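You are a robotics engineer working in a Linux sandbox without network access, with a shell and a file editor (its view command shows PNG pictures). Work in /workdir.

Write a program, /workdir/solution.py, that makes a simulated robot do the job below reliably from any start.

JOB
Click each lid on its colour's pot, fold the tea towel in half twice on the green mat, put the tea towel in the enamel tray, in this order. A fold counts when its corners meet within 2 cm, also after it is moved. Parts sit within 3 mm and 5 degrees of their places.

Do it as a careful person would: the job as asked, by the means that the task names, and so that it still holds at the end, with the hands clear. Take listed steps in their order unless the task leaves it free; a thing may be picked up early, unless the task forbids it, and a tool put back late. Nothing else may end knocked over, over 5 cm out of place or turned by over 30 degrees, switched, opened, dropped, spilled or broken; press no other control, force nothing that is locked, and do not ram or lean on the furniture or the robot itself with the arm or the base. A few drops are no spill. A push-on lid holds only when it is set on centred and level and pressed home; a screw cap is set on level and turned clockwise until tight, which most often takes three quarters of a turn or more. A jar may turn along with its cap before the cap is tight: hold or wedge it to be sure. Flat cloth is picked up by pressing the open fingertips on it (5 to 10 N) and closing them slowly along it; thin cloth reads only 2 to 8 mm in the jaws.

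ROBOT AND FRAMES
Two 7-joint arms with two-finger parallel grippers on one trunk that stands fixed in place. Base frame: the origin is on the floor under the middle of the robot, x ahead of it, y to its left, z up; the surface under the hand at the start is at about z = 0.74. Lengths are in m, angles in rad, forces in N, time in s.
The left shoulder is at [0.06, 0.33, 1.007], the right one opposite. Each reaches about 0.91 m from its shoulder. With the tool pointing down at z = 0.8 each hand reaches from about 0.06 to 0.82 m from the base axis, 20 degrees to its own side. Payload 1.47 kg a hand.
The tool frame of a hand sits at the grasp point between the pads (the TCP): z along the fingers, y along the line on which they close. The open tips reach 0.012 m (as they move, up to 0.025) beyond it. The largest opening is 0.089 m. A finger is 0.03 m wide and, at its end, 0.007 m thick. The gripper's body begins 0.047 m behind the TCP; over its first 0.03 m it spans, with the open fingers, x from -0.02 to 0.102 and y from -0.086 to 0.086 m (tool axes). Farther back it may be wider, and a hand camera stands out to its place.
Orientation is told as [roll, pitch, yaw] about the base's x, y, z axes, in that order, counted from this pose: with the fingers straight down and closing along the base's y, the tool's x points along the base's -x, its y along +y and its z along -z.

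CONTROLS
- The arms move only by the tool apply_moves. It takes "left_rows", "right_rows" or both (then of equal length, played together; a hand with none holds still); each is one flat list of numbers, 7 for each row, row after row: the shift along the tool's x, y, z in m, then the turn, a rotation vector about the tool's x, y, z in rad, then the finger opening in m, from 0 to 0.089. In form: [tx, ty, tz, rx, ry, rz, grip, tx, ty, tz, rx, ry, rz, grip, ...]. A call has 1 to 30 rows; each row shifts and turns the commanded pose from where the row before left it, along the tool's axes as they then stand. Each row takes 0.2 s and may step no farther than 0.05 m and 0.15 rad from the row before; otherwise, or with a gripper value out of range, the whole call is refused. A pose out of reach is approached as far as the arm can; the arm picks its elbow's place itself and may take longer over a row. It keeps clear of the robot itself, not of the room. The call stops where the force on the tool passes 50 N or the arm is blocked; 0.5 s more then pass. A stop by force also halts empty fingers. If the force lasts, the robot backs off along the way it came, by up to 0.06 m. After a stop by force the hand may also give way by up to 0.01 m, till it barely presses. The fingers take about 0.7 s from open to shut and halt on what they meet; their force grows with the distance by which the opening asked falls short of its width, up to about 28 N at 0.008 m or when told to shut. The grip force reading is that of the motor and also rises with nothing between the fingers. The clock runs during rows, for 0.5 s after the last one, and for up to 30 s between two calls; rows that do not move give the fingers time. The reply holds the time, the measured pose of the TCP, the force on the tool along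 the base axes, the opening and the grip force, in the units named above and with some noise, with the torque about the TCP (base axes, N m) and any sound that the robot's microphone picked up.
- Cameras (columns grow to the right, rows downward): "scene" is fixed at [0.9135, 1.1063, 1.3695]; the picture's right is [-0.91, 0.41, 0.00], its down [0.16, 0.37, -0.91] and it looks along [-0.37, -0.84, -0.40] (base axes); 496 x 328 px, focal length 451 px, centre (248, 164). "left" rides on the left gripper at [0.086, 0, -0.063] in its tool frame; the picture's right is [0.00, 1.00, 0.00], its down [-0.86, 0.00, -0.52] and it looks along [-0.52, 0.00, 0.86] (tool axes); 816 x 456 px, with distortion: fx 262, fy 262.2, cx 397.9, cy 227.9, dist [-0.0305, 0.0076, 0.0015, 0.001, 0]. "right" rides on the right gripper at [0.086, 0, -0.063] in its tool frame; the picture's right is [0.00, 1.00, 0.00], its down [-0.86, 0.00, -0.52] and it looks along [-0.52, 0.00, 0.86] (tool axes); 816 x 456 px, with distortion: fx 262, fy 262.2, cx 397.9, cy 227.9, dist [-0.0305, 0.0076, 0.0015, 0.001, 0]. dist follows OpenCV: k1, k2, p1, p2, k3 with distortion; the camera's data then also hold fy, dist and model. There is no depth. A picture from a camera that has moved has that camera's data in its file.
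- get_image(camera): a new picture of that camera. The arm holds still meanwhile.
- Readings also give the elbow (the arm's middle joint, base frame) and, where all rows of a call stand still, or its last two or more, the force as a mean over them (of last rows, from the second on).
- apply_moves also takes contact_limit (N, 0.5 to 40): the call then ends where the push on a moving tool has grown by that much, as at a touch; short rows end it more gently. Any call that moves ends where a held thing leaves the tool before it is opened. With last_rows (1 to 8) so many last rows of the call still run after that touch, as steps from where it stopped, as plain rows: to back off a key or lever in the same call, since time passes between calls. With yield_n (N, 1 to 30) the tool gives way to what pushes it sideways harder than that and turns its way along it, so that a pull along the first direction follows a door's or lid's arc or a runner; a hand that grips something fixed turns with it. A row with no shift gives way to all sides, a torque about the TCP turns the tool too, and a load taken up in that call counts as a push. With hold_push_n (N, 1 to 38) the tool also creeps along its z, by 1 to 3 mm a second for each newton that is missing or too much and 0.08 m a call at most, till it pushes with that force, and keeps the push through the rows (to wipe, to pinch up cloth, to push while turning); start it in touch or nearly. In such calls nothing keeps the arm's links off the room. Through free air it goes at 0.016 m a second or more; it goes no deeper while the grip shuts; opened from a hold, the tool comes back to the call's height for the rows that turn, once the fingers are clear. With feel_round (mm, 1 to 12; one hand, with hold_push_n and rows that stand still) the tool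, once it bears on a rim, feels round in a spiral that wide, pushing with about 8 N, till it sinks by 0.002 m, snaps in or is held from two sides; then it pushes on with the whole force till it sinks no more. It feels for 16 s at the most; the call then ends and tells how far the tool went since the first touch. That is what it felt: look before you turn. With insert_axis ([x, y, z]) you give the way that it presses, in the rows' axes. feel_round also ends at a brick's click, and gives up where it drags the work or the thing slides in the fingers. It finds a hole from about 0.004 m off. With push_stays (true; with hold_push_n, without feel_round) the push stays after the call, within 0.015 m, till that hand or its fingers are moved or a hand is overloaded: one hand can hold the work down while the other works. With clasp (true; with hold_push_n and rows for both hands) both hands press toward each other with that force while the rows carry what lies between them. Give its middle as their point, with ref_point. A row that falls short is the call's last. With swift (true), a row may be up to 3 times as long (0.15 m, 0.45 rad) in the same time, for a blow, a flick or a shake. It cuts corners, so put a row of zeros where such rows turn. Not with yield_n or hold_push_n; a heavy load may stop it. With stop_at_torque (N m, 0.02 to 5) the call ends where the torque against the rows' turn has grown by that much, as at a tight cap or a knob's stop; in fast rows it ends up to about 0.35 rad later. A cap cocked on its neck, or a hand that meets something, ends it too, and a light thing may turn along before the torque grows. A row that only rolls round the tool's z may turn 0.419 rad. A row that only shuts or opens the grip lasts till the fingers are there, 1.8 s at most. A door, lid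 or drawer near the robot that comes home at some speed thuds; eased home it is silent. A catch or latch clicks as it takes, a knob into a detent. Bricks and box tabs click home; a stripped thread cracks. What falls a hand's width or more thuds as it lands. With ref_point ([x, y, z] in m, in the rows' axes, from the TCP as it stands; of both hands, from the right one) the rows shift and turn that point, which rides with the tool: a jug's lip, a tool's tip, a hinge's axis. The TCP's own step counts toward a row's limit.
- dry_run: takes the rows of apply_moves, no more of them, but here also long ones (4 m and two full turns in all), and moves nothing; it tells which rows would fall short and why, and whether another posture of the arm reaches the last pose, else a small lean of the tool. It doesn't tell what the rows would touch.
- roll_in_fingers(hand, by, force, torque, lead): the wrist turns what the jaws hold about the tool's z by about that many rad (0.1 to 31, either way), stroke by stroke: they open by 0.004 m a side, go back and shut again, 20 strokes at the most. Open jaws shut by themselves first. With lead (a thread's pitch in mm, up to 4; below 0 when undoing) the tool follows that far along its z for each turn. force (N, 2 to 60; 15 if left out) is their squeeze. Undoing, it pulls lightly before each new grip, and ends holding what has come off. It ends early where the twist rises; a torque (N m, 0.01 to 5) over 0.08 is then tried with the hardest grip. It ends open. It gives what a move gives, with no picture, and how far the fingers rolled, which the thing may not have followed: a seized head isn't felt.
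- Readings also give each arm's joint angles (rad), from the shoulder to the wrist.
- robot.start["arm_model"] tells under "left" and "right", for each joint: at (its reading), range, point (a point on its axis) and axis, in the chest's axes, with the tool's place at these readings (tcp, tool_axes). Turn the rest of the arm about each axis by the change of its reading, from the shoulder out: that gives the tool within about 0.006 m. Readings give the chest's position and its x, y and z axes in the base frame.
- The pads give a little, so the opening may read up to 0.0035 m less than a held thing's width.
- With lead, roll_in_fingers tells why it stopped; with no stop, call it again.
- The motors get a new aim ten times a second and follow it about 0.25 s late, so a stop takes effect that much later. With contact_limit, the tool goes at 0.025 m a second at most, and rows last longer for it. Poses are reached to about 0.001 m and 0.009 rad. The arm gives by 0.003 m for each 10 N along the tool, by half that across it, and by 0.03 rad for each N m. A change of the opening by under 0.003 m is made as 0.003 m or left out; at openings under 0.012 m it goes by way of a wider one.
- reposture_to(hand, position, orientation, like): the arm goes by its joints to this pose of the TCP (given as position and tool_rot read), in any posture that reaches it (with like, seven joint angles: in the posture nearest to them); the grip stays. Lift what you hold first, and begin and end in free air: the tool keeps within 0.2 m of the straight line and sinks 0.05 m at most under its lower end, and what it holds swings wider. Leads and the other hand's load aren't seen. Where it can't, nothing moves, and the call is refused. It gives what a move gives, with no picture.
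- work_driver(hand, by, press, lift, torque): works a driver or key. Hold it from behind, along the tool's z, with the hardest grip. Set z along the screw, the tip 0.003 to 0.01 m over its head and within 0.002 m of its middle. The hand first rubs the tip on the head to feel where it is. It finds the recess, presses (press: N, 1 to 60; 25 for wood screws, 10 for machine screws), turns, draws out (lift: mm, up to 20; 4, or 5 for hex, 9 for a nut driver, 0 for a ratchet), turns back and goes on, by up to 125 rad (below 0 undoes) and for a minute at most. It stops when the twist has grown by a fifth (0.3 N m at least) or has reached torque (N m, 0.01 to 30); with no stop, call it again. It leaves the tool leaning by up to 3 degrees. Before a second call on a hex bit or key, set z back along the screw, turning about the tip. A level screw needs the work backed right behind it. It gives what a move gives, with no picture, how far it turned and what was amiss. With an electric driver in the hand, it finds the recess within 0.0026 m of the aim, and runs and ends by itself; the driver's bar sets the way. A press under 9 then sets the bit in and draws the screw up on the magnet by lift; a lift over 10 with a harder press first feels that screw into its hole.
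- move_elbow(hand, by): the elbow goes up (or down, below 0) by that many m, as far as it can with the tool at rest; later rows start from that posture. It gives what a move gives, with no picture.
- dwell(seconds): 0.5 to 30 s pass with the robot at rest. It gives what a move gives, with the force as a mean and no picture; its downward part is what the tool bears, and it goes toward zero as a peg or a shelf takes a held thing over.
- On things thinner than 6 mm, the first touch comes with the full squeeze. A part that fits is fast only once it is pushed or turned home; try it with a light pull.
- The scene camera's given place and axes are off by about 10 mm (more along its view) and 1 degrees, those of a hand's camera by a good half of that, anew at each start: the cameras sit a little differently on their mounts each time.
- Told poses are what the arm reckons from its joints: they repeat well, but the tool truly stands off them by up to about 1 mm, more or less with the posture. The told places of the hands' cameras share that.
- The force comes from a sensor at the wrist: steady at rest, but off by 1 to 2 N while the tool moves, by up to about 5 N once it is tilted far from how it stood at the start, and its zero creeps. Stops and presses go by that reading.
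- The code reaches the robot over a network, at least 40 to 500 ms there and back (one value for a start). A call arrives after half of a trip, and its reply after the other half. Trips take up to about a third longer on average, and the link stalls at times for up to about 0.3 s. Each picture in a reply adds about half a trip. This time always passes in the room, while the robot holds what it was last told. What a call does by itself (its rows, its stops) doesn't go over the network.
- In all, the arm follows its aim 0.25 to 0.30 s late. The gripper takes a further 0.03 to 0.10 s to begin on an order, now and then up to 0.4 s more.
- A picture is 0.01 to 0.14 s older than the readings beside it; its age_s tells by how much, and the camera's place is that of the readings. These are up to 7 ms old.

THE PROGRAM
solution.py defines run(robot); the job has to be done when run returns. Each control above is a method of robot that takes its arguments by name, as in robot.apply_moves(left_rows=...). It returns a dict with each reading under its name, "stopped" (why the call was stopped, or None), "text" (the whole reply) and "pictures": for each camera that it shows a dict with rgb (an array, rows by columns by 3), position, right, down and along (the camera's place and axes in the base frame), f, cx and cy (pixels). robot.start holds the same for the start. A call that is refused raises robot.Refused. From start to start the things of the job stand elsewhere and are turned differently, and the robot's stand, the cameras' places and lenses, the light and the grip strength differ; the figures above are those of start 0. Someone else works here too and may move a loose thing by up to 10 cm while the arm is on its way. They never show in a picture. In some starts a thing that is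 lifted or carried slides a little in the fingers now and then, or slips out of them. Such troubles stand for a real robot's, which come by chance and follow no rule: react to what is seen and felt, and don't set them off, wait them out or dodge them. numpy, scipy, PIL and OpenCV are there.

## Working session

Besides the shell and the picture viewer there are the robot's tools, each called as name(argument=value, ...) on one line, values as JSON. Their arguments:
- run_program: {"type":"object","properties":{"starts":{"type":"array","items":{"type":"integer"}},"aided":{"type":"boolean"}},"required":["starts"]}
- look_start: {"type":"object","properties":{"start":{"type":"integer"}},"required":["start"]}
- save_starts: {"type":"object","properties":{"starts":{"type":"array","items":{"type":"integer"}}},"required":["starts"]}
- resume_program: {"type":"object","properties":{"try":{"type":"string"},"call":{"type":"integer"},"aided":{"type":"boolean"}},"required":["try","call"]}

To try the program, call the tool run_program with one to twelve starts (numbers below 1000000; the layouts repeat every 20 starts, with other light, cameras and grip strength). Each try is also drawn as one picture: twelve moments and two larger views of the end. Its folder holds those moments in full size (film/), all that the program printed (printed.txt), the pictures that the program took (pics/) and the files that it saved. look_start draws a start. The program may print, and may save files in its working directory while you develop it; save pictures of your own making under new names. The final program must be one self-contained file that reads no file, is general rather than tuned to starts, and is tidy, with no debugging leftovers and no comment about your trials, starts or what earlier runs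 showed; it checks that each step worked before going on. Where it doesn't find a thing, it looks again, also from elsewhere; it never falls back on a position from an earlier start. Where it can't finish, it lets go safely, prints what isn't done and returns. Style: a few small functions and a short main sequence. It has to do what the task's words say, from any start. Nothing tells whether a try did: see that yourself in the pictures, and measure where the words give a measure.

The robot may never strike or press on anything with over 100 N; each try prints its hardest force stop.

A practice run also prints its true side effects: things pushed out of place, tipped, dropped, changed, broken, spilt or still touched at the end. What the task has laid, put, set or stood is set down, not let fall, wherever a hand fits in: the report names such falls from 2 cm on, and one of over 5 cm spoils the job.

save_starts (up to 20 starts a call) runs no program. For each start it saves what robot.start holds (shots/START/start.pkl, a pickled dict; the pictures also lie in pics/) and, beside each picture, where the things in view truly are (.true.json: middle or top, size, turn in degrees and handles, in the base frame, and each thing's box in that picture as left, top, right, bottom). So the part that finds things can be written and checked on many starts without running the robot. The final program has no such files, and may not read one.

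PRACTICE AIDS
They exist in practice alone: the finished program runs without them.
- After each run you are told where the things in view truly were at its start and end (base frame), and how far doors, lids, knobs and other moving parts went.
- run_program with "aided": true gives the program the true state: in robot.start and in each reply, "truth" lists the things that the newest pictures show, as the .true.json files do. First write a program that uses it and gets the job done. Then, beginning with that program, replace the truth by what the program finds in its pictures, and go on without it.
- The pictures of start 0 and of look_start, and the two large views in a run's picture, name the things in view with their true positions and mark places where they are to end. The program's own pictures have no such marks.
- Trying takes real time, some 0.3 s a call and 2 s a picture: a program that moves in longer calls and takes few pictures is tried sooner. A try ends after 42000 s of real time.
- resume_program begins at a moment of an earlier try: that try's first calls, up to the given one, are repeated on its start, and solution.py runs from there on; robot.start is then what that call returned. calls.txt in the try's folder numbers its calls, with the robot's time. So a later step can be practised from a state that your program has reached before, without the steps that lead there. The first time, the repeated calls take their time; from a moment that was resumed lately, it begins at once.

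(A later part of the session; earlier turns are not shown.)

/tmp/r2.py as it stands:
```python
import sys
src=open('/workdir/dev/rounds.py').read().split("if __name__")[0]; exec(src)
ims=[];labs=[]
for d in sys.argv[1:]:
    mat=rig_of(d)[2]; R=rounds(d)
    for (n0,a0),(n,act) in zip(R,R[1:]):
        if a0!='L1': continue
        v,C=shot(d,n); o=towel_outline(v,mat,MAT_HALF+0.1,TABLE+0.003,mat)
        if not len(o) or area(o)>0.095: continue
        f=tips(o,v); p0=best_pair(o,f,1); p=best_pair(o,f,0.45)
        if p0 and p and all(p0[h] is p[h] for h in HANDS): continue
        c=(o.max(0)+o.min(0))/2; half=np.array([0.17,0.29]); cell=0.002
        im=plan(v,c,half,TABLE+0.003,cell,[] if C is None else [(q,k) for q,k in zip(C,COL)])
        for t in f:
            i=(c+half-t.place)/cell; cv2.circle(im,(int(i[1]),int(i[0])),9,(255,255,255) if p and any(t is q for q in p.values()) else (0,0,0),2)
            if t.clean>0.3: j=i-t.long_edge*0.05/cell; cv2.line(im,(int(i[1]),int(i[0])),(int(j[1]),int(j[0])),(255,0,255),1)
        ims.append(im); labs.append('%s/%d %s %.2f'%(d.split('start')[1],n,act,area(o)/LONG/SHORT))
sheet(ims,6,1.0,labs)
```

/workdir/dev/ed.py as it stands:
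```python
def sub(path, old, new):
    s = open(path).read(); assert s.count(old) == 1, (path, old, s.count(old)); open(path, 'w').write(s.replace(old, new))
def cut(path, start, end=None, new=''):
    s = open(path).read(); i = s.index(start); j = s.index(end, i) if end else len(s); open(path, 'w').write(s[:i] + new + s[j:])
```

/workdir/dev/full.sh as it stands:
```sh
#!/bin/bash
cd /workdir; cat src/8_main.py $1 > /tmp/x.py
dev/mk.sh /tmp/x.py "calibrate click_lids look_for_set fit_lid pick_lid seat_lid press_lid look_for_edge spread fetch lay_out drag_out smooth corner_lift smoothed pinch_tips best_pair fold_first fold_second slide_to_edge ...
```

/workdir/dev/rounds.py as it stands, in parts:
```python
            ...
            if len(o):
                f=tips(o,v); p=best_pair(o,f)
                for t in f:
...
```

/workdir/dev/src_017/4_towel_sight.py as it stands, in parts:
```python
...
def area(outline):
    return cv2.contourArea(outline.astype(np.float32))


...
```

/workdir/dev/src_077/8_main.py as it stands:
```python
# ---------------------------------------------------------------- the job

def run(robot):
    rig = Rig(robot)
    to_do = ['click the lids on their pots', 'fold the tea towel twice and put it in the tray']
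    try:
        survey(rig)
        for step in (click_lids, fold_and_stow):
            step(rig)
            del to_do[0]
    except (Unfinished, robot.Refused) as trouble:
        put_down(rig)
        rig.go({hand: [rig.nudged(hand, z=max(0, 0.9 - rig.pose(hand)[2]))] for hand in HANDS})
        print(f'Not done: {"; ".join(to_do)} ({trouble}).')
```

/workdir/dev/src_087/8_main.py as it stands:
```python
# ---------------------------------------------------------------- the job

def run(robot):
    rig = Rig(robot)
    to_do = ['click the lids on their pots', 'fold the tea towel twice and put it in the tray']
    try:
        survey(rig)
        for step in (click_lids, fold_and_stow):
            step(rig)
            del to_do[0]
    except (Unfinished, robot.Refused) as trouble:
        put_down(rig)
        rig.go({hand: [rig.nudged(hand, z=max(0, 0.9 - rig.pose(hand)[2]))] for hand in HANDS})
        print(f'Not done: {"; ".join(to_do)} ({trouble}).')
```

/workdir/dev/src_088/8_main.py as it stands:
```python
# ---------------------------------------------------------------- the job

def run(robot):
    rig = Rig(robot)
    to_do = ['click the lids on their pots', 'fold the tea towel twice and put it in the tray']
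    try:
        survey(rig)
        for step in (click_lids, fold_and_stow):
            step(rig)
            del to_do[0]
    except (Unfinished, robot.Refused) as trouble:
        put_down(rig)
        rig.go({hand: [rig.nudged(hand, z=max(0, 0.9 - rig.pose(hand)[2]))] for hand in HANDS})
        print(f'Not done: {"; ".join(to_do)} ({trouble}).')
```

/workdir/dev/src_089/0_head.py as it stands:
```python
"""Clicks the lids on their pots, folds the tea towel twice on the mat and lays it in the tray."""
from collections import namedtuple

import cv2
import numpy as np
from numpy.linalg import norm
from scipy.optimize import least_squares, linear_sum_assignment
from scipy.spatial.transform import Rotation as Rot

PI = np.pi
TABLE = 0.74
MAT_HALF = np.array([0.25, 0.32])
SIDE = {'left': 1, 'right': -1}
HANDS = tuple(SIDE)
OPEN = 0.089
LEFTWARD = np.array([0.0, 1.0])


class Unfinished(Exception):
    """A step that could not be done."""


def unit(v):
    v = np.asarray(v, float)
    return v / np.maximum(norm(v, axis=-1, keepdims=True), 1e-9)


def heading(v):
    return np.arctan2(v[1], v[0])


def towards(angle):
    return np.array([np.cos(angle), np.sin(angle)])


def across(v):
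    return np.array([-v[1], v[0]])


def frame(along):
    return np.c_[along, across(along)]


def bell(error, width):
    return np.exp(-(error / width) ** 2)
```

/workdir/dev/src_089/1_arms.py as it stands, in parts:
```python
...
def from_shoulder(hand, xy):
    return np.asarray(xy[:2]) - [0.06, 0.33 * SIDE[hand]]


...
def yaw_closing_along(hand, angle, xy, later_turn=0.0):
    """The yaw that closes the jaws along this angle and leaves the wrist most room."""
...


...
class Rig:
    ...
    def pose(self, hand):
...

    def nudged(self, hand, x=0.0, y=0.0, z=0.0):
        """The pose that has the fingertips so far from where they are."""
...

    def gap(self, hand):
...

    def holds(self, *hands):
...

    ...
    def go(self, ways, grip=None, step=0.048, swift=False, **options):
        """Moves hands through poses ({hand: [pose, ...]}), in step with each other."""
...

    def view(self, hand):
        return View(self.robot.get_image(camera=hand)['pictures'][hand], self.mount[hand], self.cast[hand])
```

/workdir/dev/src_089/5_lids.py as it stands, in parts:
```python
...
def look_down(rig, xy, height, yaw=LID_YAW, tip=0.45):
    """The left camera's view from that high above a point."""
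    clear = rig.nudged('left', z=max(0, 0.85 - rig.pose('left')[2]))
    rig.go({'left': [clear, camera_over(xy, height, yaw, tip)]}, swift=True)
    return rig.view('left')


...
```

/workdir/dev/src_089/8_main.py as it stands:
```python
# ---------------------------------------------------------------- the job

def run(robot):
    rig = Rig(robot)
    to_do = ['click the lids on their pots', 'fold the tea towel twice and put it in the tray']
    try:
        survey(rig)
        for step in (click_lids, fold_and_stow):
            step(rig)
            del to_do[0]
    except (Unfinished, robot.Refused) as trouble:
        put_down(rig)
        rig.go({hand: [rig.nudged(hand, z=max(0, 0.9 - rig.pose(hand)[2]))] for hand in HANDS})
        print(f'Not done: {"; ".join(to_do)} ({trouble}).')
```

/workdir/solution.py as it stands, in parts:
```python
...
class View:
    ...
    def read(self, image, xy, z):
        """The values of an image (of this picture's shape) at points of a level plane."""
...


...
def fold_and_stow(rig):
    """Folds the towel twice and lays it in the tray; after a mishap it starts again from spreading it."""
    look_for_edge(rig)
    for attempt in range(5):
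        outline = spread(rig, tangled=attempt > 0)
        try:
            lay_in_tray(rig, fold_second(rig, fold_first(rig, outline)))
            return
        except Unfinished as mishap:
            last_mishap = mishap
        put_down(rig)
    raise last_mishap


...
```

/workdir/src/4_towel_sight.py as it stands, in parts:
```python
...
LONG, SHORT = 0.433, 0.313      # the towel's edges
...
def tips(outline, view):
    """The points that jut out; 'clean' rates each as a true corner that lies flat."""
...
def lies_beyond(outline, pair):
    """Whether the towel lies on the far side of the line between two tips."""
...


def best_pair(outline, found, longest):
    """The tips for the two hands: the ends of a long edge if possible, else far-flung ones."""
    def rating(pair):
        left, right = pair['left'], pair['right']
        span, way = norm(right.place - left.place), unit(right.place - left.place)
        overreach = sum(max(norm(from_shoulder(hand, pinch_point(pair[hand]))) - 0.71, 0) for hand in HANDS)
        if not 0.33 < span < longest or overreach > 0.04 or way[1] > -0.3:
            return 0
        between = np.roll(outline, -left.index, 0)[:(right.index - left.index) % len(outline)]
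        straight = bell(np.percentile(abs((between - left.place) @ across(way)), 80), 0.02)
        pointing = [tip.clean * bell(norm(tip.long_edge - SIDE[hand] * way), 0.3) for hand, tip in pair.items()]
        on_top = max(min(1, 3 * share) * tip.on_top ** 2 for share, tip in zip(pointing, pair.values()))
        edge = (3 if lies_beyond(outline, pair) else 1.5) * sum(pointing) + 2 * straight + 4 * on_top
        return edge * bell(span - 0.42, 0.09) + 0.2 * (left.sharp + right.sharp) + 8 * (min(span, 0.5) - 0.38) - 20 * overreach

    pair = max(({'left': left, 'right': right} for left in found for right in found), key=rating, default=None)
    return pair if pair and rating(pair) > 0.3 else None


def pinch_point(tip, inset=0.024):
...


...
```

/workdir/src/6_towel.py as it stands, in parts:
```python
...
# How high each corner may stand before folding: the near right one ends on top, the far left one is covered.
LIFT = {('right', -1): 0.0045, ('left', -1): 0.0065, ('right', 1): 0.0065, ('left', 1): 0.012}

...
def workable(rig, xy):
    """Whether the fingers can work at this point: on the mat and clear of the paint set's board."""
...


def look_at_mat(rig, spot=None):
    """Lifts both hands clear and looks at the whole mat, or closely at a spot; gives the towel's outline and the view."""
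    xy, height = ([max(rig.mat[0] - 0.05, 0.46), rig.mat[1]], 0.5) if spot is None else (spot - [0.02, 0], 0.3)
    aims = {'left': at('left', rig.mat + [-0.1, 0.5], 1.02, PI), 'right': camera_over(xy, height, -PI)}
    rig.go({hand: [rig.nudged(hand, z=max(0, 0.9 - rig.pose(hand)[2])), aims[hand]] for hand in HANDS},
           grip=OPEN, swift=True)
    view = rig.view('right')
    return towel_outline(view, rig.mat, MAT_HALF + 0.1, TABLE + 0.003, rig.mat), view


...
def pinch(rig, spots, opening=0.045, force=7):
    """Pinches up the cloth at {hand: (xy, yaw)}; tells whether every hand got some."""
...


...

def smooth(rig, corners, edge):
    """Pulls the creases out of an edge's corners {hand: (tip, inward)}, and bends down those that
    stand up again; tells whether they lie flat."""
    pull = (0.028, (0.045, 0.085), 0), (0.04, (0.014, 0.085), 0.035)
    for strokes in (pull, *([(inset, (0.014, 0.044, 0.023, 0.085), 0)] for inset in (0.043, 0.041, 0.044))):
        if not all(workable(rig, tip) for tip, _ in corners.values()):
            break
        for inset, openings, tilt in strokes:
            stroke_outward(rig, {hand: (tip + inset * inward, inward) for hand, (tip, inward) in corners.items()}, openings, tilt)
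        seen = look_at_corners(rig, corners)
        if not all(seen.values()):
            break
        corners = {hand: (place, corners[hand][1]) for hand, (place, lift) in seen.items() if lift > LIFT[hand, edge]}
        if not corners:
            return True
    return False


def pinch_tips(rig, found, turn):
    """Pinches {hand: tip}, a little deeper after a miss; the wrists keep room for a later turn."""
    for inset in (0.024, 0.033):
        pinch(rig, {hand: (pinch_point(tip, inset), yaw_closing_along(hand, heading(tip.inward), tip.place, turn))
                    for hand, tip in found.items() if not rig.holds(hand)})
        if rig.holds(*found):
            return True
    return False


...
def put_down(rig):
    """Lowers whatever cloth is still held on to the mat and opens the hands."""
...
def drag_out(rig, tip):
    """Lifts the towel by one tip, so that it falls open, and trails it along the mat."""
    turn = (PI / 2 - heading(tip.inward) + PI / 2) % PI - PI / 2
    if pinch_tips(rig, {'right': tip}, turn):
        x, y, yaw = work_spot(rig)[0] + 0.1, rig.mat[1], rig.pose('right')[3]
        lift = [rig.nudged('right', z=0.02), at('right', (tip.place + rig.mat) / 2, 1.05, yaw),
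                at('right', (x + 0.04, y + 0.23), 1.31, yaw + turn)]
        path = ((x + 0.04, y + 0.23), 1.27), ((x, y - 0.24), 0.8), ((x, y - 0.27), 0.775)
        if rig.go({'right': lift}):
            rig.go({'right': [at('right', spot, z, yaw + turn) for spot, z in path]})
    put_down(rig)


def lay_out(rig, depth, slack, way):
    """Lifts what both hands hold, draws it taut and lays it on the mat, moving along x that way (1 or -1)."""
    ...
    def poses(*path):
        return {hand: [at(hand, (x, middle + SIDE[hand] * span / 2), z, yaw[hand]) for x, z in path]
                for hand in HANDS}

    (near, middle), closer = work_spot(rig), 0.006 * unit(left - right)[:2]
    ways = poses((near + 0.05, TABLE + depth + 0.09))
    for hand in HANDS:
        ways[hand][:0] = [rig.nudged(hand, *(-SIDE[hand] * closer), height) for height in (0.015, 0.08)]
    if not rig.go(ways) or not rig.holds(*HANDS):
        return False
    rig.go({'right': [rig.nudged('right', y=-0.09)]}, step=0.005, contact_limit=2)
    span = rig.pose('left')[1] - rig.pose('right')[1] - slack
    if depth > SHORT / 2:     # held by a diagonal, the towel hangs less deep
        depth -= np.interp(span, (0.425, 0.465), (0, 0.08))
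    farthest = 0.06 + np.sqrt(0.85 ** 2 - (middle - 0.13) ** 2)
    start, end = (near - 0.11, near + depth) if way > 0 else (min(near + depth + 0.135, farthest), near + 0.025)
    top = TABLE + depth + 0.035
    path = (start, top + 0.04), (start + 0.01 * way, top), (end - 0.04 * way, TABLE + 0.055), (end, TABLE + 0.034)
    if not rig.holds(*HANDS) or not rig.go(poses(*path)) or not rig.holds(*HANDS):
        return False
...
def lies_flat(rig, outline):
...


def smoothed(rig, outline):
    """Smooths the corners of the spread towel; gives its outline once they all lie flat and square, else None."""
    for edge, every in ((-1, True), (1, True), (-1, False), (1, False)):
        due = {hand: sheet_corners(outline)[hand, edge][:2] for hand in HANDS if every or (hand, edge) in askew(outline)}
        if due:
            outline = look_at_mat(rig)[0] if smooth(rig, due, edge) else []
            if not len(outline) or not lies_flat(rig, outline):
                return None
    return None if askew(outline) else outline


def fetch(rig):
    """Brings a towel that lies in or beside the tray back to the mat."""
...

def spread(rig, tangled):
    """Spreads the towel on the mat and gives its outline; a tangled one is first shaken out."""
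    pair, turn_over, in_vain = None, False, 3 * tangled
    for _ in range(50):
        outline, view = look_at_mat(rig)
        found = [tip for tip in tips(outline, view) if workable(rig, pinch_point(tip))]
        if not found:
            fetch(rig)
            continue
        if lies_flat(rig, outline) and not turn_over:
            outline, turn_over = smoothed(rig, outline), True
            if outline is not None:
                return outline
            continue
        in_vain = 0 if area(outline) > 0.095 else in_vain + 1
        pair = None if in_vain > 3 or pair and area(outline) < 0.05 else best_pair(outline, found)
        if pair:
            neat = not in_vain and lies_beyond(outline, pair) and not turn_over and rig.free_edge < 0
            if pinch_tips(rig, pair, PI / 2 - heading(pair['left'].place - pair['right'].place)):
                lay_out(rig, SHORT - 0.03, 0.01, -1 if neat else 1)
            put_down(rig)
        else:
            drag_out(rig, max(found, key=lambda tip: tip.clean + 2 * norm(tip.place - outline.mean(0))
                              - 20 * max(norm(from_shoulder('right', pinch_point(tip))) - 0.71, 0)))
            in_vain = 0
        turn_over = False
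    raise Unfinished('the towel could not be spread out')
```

```bash
cd /workdir; python3 dev/tab.py runs/087_* runs/088_* runs/089_* > /tmp/tab.txt; cat /tmp/tab.txt | grep -v '^089'; python3 - <<'E'
import re,numpy as np
for tag in('087','088','089'):
    F=[];T=[]
    for l in open('/tmp/tab.txt'):
        if l.startswith(tag) and ' T ' in l:
            v=np.array([list(map(int,x.split(','))) for x in re.findall(r'\(([^)]*)\)',l)[1:]])
            if abs(v).max()<45: F.append(v[:3]);T.append(v[3:])
    F=np.array(F);T=np.array(T); print(tag,len(F)); print('F2 mean',F.mean(0).round(1).tolist(),'sd',F.std(0).round(1).tolist()); print('T  mean',T.mean(0).round(1).tolist(),'sd',T.std(0).round(1).tolist())
    print(' corr x',[np.polyfit(F[:,k,0],T[:,k,0],1).round(2).tolist() for k in range(3)],' y',[np.polyfit(F[:,k,1],T[:,k,1],1).round(2).tolist() for k in range(3)])
E
```

```text
087_200 z (  1,  4,  1,  1) F2 (  2,  5,  2)(  1, -3,  8)( -5,  6,  5) 11 T ( -3,  6, -1)( -6,  1, -5)( -4,  7, -6) 10/ 8 
087_201 z (  3,  4,  1,  1) F2 (  3, -2,  4)( -1, -7, 11)( -5, -5, 10) 13 T ( -4, -1, -8)( -4, -4, -9)( -4, -3,-11) 12/ 6 
087_202 z (  1, 10,  6,  1) F2 (  6,  0,  6)(  6,  2,  8)( -1, -6, 10) 12 T (-10, -3, -4)(-12,  0, -5)(-12, -6, -9) 16/13 
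087_203 z (  2,  1,  4,  1) F2 ( -1,  0,  2)( -3, -2,  5)( -8,  5, 14) 17 T ( -4,  4, -1)( -4,  6, -4)( -5, 11,-14) 18/12 
087_205 z (  1,  3,  1,  1) F2 (  3, -4,  6)(  5, -3, 11)(  3, -3, 13) 14 T ( -5, -3, -7)( -9, -1, -9)(-10, -3,-10) 14/10 
087_206 z (  1,  6,  1,  1) F2 (  2,  0,  5)( -1, -6,  9)( -3, -2, 11) 12 T ( -5,  2, -3)( -6, -3, -7)( -6,  0, -9) 11/ 7 
087_207 z (  1, 10,  1,  3) F2 (  5, -9,  0)(  8, -3,  6)( -1,-15,  6) 16 fold_second the
087_207 z (  1,  1,  1,  1) F2 ( 17,  7,  9)( 17,  0,  7)( 17,  0,  9) 20 T (-10,  2, -2)(-13, -5, -5)(-13, -7, -6) 16/15 
087_209 z (  1, 13,  2,  1) F2 (  3, -6,  3)(  1, -5,  4)(  0,-15,  6) 16 fold_second the
087_211 z (  1,  5,  6,  1) F2 (  2, -4,  1)(  0, -2,  2)( -8, -4,  7) 12 T ( -6, -6,  1)( -6, -3,  1)( -7, -5, -7) 11/ 9 lay_in_tray the
087_211 z ( 14,  1,  1,  8) F2 (  5,  0,  3)( -9, -7, 10)(-13, -4, 35) 38 T (-11,  4, -9)(  0, -4,-16)(-14,  9,-18) 25/19 
087_214 z (  3,  1,  1,  1) F2 (  3, -1,  1)( -3,  3,  9)( -7,  3, 12) 15 T ( -6,  0, -1)( -4,  4,-10)( -2,  5,-11) 12/ 6 
087_217 z (  6,  9,  7,  5) F2 (  1, -7,  5)(  3, -8,  9)( -2,-18, 18) 26 fold_second the
087_217 z (  2,  5,  5,  1) F2 (  1, -8,  4)( -3, -4, 12)( -5,-11, 13) 18 T ( -6, -6, -7)( -4, -1, -6)( -3, -8, -9) 12/ 9 
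088_224 z (  1, 12,  1,  1) F2 ( -2, -7,  6)( -1,  8,  7)(  0,  6,  8) 15 T (  0, -4, -4)( -1,  9, -6)( -4,  6, -6) 13/13 
088_228 z (  1, 13,  1,  1) F2 (  2, -5,  5)(  3, -1, 16)(  0, -9, 14) 17 T ( -7, -4,  1)(-11,  0, -6)(-13, -6, -6) 16/14 
088_229 z (  3,  1,  5,  2) F2 (  2,-10,  1)( -3,  0,  2)( -4, -7,  8) 11 T ( -4, -5, -3)( -2,  4, -5)( -5, -4,-11) 13/ 9 
088_230 z (  1,  1,  2,  1) F2 (  0, -6,  5)(  2, -3, 10)(  0, -3, 12) 12 T ( -5, -5,  0)( -9, -1, -1)( -9, -2, -3) 10/ 9 
088_231 z (  1,  6,  1,  1) F2 (  7, -2,  2)(  4,  3,  7)(  1,  2,  8)  9 T ( -8,  0, -2)( -9,  6, -6)(-11,  4, -7) 14/12 
088_232 z (  1,  7,  1,  1) F2 (  5, -3,  0)(  0, -4,  3)(  1, -6,  3)  7 T ( -4, -1, -1)( -5,  1, -3)( -9, -1, -5) 10/ 9 
088_233 z (  3,  6,  4,  1) F2 (  2, -6,  7)(  1,  1,  7)( -9,-14, 11) 20 T ( -9, -5, -2)( -8,  1, -2)( -8, -5, -6) 11/10 
088_234 z (  6,  2,  1,  1) F2 (  1, -5,  6)( -2,  0, 12)( -4,  1, 13) 14 T ( -4,  0,-10)( -5,  6,-13)( -6,  5,-14) 16/ 8 
088_235 z (  2,  7,  6,  1) F2 ( -1, -1,  5)(  1,  1,  7)( -2,  5,  6)  8 T ( -3,  5, -5)( -7,  7, -6)( -8,  9, -9) 15/12 
088_236 z (  2,  1,  7,  7) fold_first the 
088_236 z (  2,  1,  1,  4) F2 (  2, -2,  4)(  4, -9, 18)( -3,-13, 14) 21 lay_in_tray the
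088_238 z (  1,  6,  5,  1) F2 (  4, -3,  0)(  4,  0,  7)( -1, -5,  9) 10 T ( -5, -2,  0)( -8,  1, -4)( -8, -4, -7) 11/ 9 lay_in_tray the
088_238 z (  1,  1, 10,  1) F2 (  7,  2,  4)(-23,-13,  5)( -7,  4, 15) 34 T (-10,  2,  0)( 15,-12, -9)(-11,  9,-11) 33/33 lay_in_tray the
088_239 z (  1,  2,  1,  1) F2 (  1, -1,  6)( -2,  2, 14)( -7,  4, 13) 15 T ( -1,  2, -5)( -4,  4,-10)( -1,  5,-10) 11/ 6 
087 11
F2 mean [[3.9, -0.6, 3.9], [0.8, -2.6, 8.4], [-3.2, -1.9, 12.6]] sd [[4.5, 3.9, 2.4], [6.4, 3.2, 2.8], [7.5, 4.8, 7.5]]
T  mean [[-6.4, -0.1, -3.8], [-6.2, -0.9, -6.8], [-7.3, 0.0, -10.0]] sd [[2.6, 3.9, 3.2], [3.6, 3.3, 4.1], [4.1, 6.5, 3.4]]
 corr x [[-0.39, -4.85], [-0.53, -5.74], [-0.21, -7.93]]  y [[0.76, 0.39], [0.51, 0.44], [0.95, 1.81]]
088 12
F2 mean [[2.3, -3.9, 3.9], [-1.3, -0.5, 8.1], [-2.7, -1.8, 10.0]] sd [[2.8, 3.1, 2.4], [6.9, 4.8, 4.0], [3.3, 6.1, 3.4]]
T  mean [[-5.0, -1.4, -2.6], [-4.5, 2.2, -5.9], [-7.8, 1.3, -7.9]] sd [[2.9, 3.2, 3.0], [6.5, 5.2, 3.3], [3.2, 5.3, 3.0]]
 corr x [[-0.73, -3.29], [-0.92, -5.72], [-0.33, -8.63]]  y [[0.85, 1.9], [1.01, 2.67], [0.8, 2.8]]
089 10
F2 mean [[3.5, -0.5, 3.7], [0.7, 0.2, 6.6], [-3.7, 0.6, 15.5]] sd [[2.7, 3.2, 3.3], [5.9, 5.2, 3.8], [5.3, 6.9, 7.6]]
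T  mean [[-5.8, 1.0, -2.9], [-7.3, 3.7, -6.5], [-8.5, 4.7, -10.4]] sd [[2.8, 4.1, 3.6], [6.1, 5.4, 3.0], [3.8, 7.2, 4.0]]
 corr x [[-0.84, -2.86], [-0.94, -6.64], [-0.53, -10.45]]  y [[1.2, 1.6], [0.82, 3.54], [0.91, 4.15]]
```

```bash
cd /workdir; cat > /tmp/e2.py <<'E'
import sys; sys.path.insert(0,'/workdir/dev')
from ed import *
f='/workdir/src/4_towel_sight.py'
sub(f,'''def best_pair(outline, found, longest):
    """The tips for the two hands: the ends of a long edge if possible, else far-flung ones."""''','''def best_pair(outline, found, laid):
    """The tips for the two hands: the ends of a long edge if possible, else far-flung ones.
    A towel that has just been laid out is not taken by a diagonal again."""
    longest, least = (0.45, -0.2) if laid else (1, 0.3)
''')
sub(f,'''way[1] > -0.3:
            return 0''','''way[1] > -0.3:
            return least''')
sub(f,"rating(pair) > 0.3 else None","rating(pair) > least else None")

f='/workdir/src/1_arms.py'
sub(f,'''    def view(self, hand):''','''    def unwind(self, hand):
        """Brings an elbow that has wandered off back over its shoulder, if the hand is high in the air."""
        angles, place = self.last[hand + '_joint angles'], self.last[hand + '_position']
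        if abs(angles[0]) > 1 and place[2] > 0.93:
            with suppress(self.robot.Refused):
                self.last = self.robot.reposture_to(hand=hand, position=place, orientation=self.last[hand + '_tool_rot'],
                                                    like=[0, 0, 0, angles[3], 0, *angles[5:]])

    def view(self, hand):''')
sub('/workdir/src/0_head.py','from collections import namedtuple\n','from collections import namedtuple\nfrom contextlib import suppress\n')

f='/workdir/src/5_lids.py'
sub(f,'''tip)]}, swift=True)
    return rig.view('left')''','''tip)]}, swift=True)
    rig.unwind('left')
    return rig.view('left')''')

f='/workdir/src/6_towel.py'
sub(f,"LIFT = {('right', -1): 0.0045, ('left', -1): 0.0065, ('right', 1): 0.0065, ('left', 1): 0.012}","LIFT = {('right', -1): 0.005, ('left', -1): 0.007, ('right', 1): 0.007, ('left', 1): 0.012}")
sub(f,'''    rig.go({hand: [rig.nudged(hand, z=max(0, 0.9 - rig.pose(hand)[2])), aims[hand]] for hand in HANDS},
           grip=OPEN, swift=True)
    view''','''    if not rig.go({hand: [rig.nudged(hand, z=max(0, 0.9 - rig.pose(hand)[2])), aims[hand]] for hand in HANDS},
                  grip=OPEN, swift=True):
        rig.go({hand: [aims[hand]] for hand in HANDS})
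    for hand in HANDS:
        rig.unwind(hand)
    view''')
sub(f,"def smooth(rig, corners, edge):","def smooth(rig, corners, edge, leeway):")
sub(f,"if lift > LIFT[hand, edge]}","if lift > LIFT[hand, edge] + leeway}")
sub(f,'''    """Pinches {hand: tip}, a little deeper after a miss; the wrists keep room for a later turn."""
    for inset in (0.024, 0.033):
        pinch(rig, {hand: (pinch_point(tip, inset), yaw_closing_along(hand, heading(tip.inward), tip.place, turn))
                    for hand, tip in found.items() if not rig.holds(hand)})
        if rig.holds(*found):
            return True
    return False
''','''    """Pinches {hand: tip}, a little deeper after a miss or a thin catch; the wrists keep room for a later turn."""
    for inset in (0.024, 0.033):
        due = {hand: tip for hand, tip in found.items() if not rig.holds(hand) or rig.gap(hand) < 0.00165}
        if due:
            pinch(rig, {hand: (pinch_point(tip, inset), yaw_closing_along(hand, heading(tip.inward), tip.place, turn))
                        for hand, tip in due.items()})
    return rig.holds(*found)
''')
sub(f,'''    """Lifts the towel by one tip, so that it falls open, and trails it along the mat."""
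    turn = (PI / 2 - heading(tip.inward) + PI / 2) % PI - PI / 2
    if pinch_tips(rig, {'right': tip}, turn):
''','''    """Lifts the towel by one tip, so that it falls open, and trails it along the mat; tells whether it got the tip."""
    turn = (PI / 2 - heading(tip.inward) + PI / 2) % PI - PI / 2
    caught = pinch_tips(rig, {'right': tip}, turn)
    if caught:
''')
sub(f,'''for spot, z in path]})
    put_down(rig)
''','''for spot, z in path]})
    put_down(rig)
    return caught
''')
sub(f,'''    if not rig.go(ways) or not rig.holds(*HANDS):
        return False
''','''    if not rig.go(ways) or not rig.holds(*HANDS):
        rig.go({hand: ways[hand][1::-1] for hand in HANDS})
        return False
''')
sub(f,'def smoothed(rig, outline):','def smoothed(rig, outline, leeway):')
sub(f,'smooth(rig, due, edge) else','smooth(rig, due, edge, leeway) else')
cut(f,'def spread(',None,'''def loosest_first(outline, found):
    """The tips in the order in which they are fit for lifting the towel with the right hand."""
    return sorted(found, key=lambda tip: 20 * max(norm(from_shoulder('right', pinch_point(tip))) - 0.71, 0)
                  - tip.clean - 2 * norm(tip.place - outline.mean(0)))


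def spread(rig, tangled):
    """Spreads the towel on the mat and gives its outline; a tangled one is first shaken out."""
    laid, turn_over, in_vain, misses, leeway = False, False, 3 * tangled, 0, 0.0
    for _ in range(80):
        outline, view = look_at_mat(rig)
        found = [tip for tip in tips(outline, view) if workable(rig, pinch_point(tip))]
        if not found:
            fetch(rig)
            continue
        if lies_flat(rig, outline) and not turn_over:
            outline = smoothed(rig, outline, leeway)
            if outline is not None:
                return outline
            turn_over, leeway = True, min(leeway + 0.002, 0.008)
            continue
        in_vain = 0 if area(outline) > 0.095 else in_vain + 1
        pair = None if in_vain > 3 or laid and area(outline) < 0.05 else best_pair(outline, found, laid)
        if pair:
            neat = not in_vain and lies_beyond(outline, pair) and not turn_over and rig.free_edge < 0
            laid = (pinch_tips(rig, pair, PI / 2 - heading(pair['left'].place - pair['right'].place))
                    and lay_out(rig, SHORT - 0.03, 0.01, -1 if neat else 1))
            put_down(rig)
        else:
            misses = 0 if drag_out(rig, loosest_first(outline, found)[misses % len(found)]) else misses + 1
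            laid, in_vain = False, 0
        turn_over = False
    raise Unfinished('the towel could not be spread out')
''')
E
python3 /tmp/e2.py; sed -i 's/range(50)/range(80)/' dev/nl.sh; sed -i 's/best_pair(o,f)/best_pair(o,f,False)/' dev/rounds.py; sed -i 's/best_pair(o,f,1)/best_pair(o,f,False)/; s/best_pair(o,f,0.45)/best_pair(o,f,True)/' /tmp/r2.py
python3 /tmp/r2.py 089_start259 089_start256 089_start244 089_start245 089_start254 089_start249 088_start236; sed -n '/^def best_pair/,/^def pinch_point/p' src/4_towel_sight.py
```

```text
def best_pair(outline, found, laid):
    """The tips for the two hands: the ends of a long edge if possible, else far-flung ones.
    A towel that has just been laid out is not taken by a diagonal again."""
    longest, least = (0.45, -0.2) if laid else (1, 0.3)

    def rating(pair):
        left, right = pair['left'], pair['right']
        span, way = norm(right.place - left.place), unit(right.place - left.place)
        overreach = sum(max(norm(from_shoulder(hand, pinch_point(pair[hand]))) - 0.71, 0) for hand in HANDS)
        if not 0.33 < span < longest or overreach > 0.04 or way[1] > -0.3:
            return least
        between = np.roll(outline, -left.index, 0)[:(right.index - left.index) % len(outline)]
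        straight = bell(np.percentile(abs((between - left.place) @ across(way)), 80), 0.02)
        pointing = [tip.clean * bell(norm(tip.long_edge - SIDE[hand] * way), 0.3) for hand, tip in pair.items()]
        on_top = max(min(1, 3 * share) * tip.on_top ** 2 for share, tip in zip(pointing, pair.values()))
        edge = (3 if lies_beyond(outline, pair) else 1.5) * sum(pointing) + 2 * straight + 4 * on_top
        return edge * bell(span - 0.42, 0.09) + 0.2 * (left.sharp + right.sharp) + 8 * (min(span, 0.5) - 0.38) - 20 * overreach

    pair = max(({'left': left, 'right': right} for left in found for right in found), key=rating, default=None)
    return pair if pair and rating(pair) > least else None


def pinch_point(tip, inset=0.024):
```

View /workdir/dev/v.png

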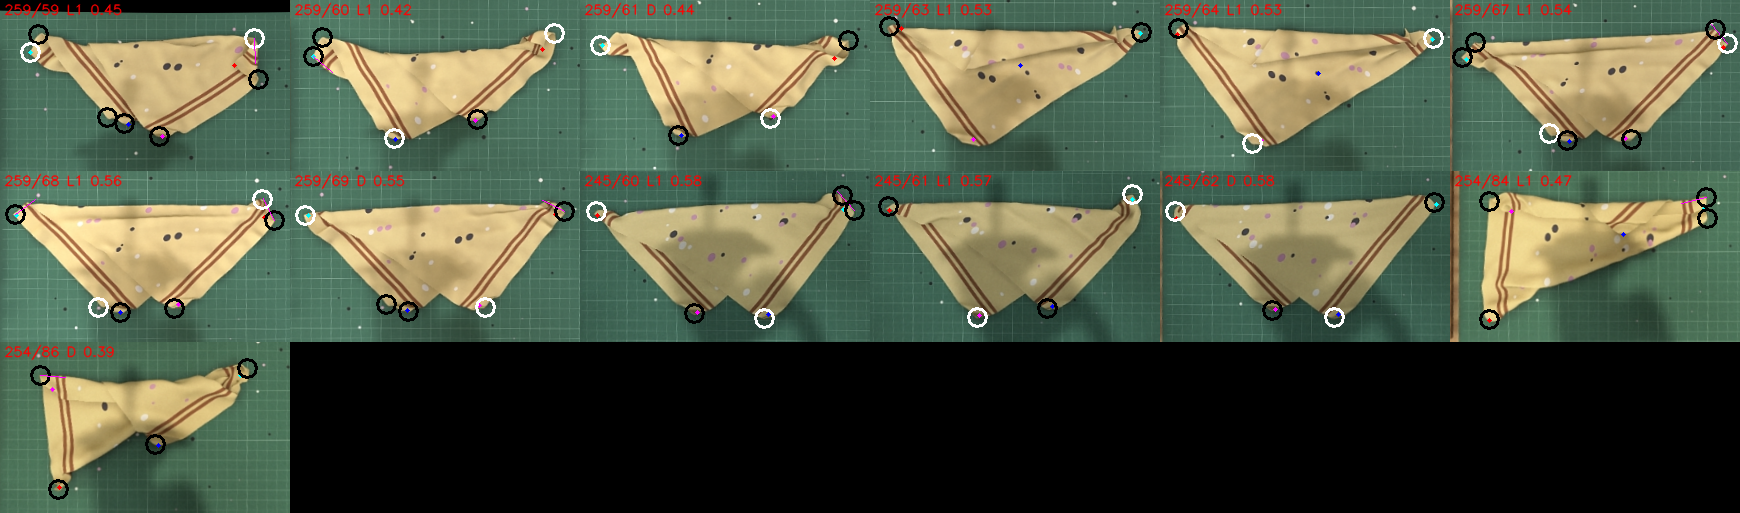

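```bash
cd /workdir; cp -r src dev/src_091; dev/full.sh /dev/null; sed -i "s/for _ in range(80):/for _ in range(40):/; s/for attempt in range(5):/for attempt in range(3):/" solution.py; python3 -c "
import ast;ast.parse(open('solution.py').read())"; grep -c . solution.py
```

```text
1085
```

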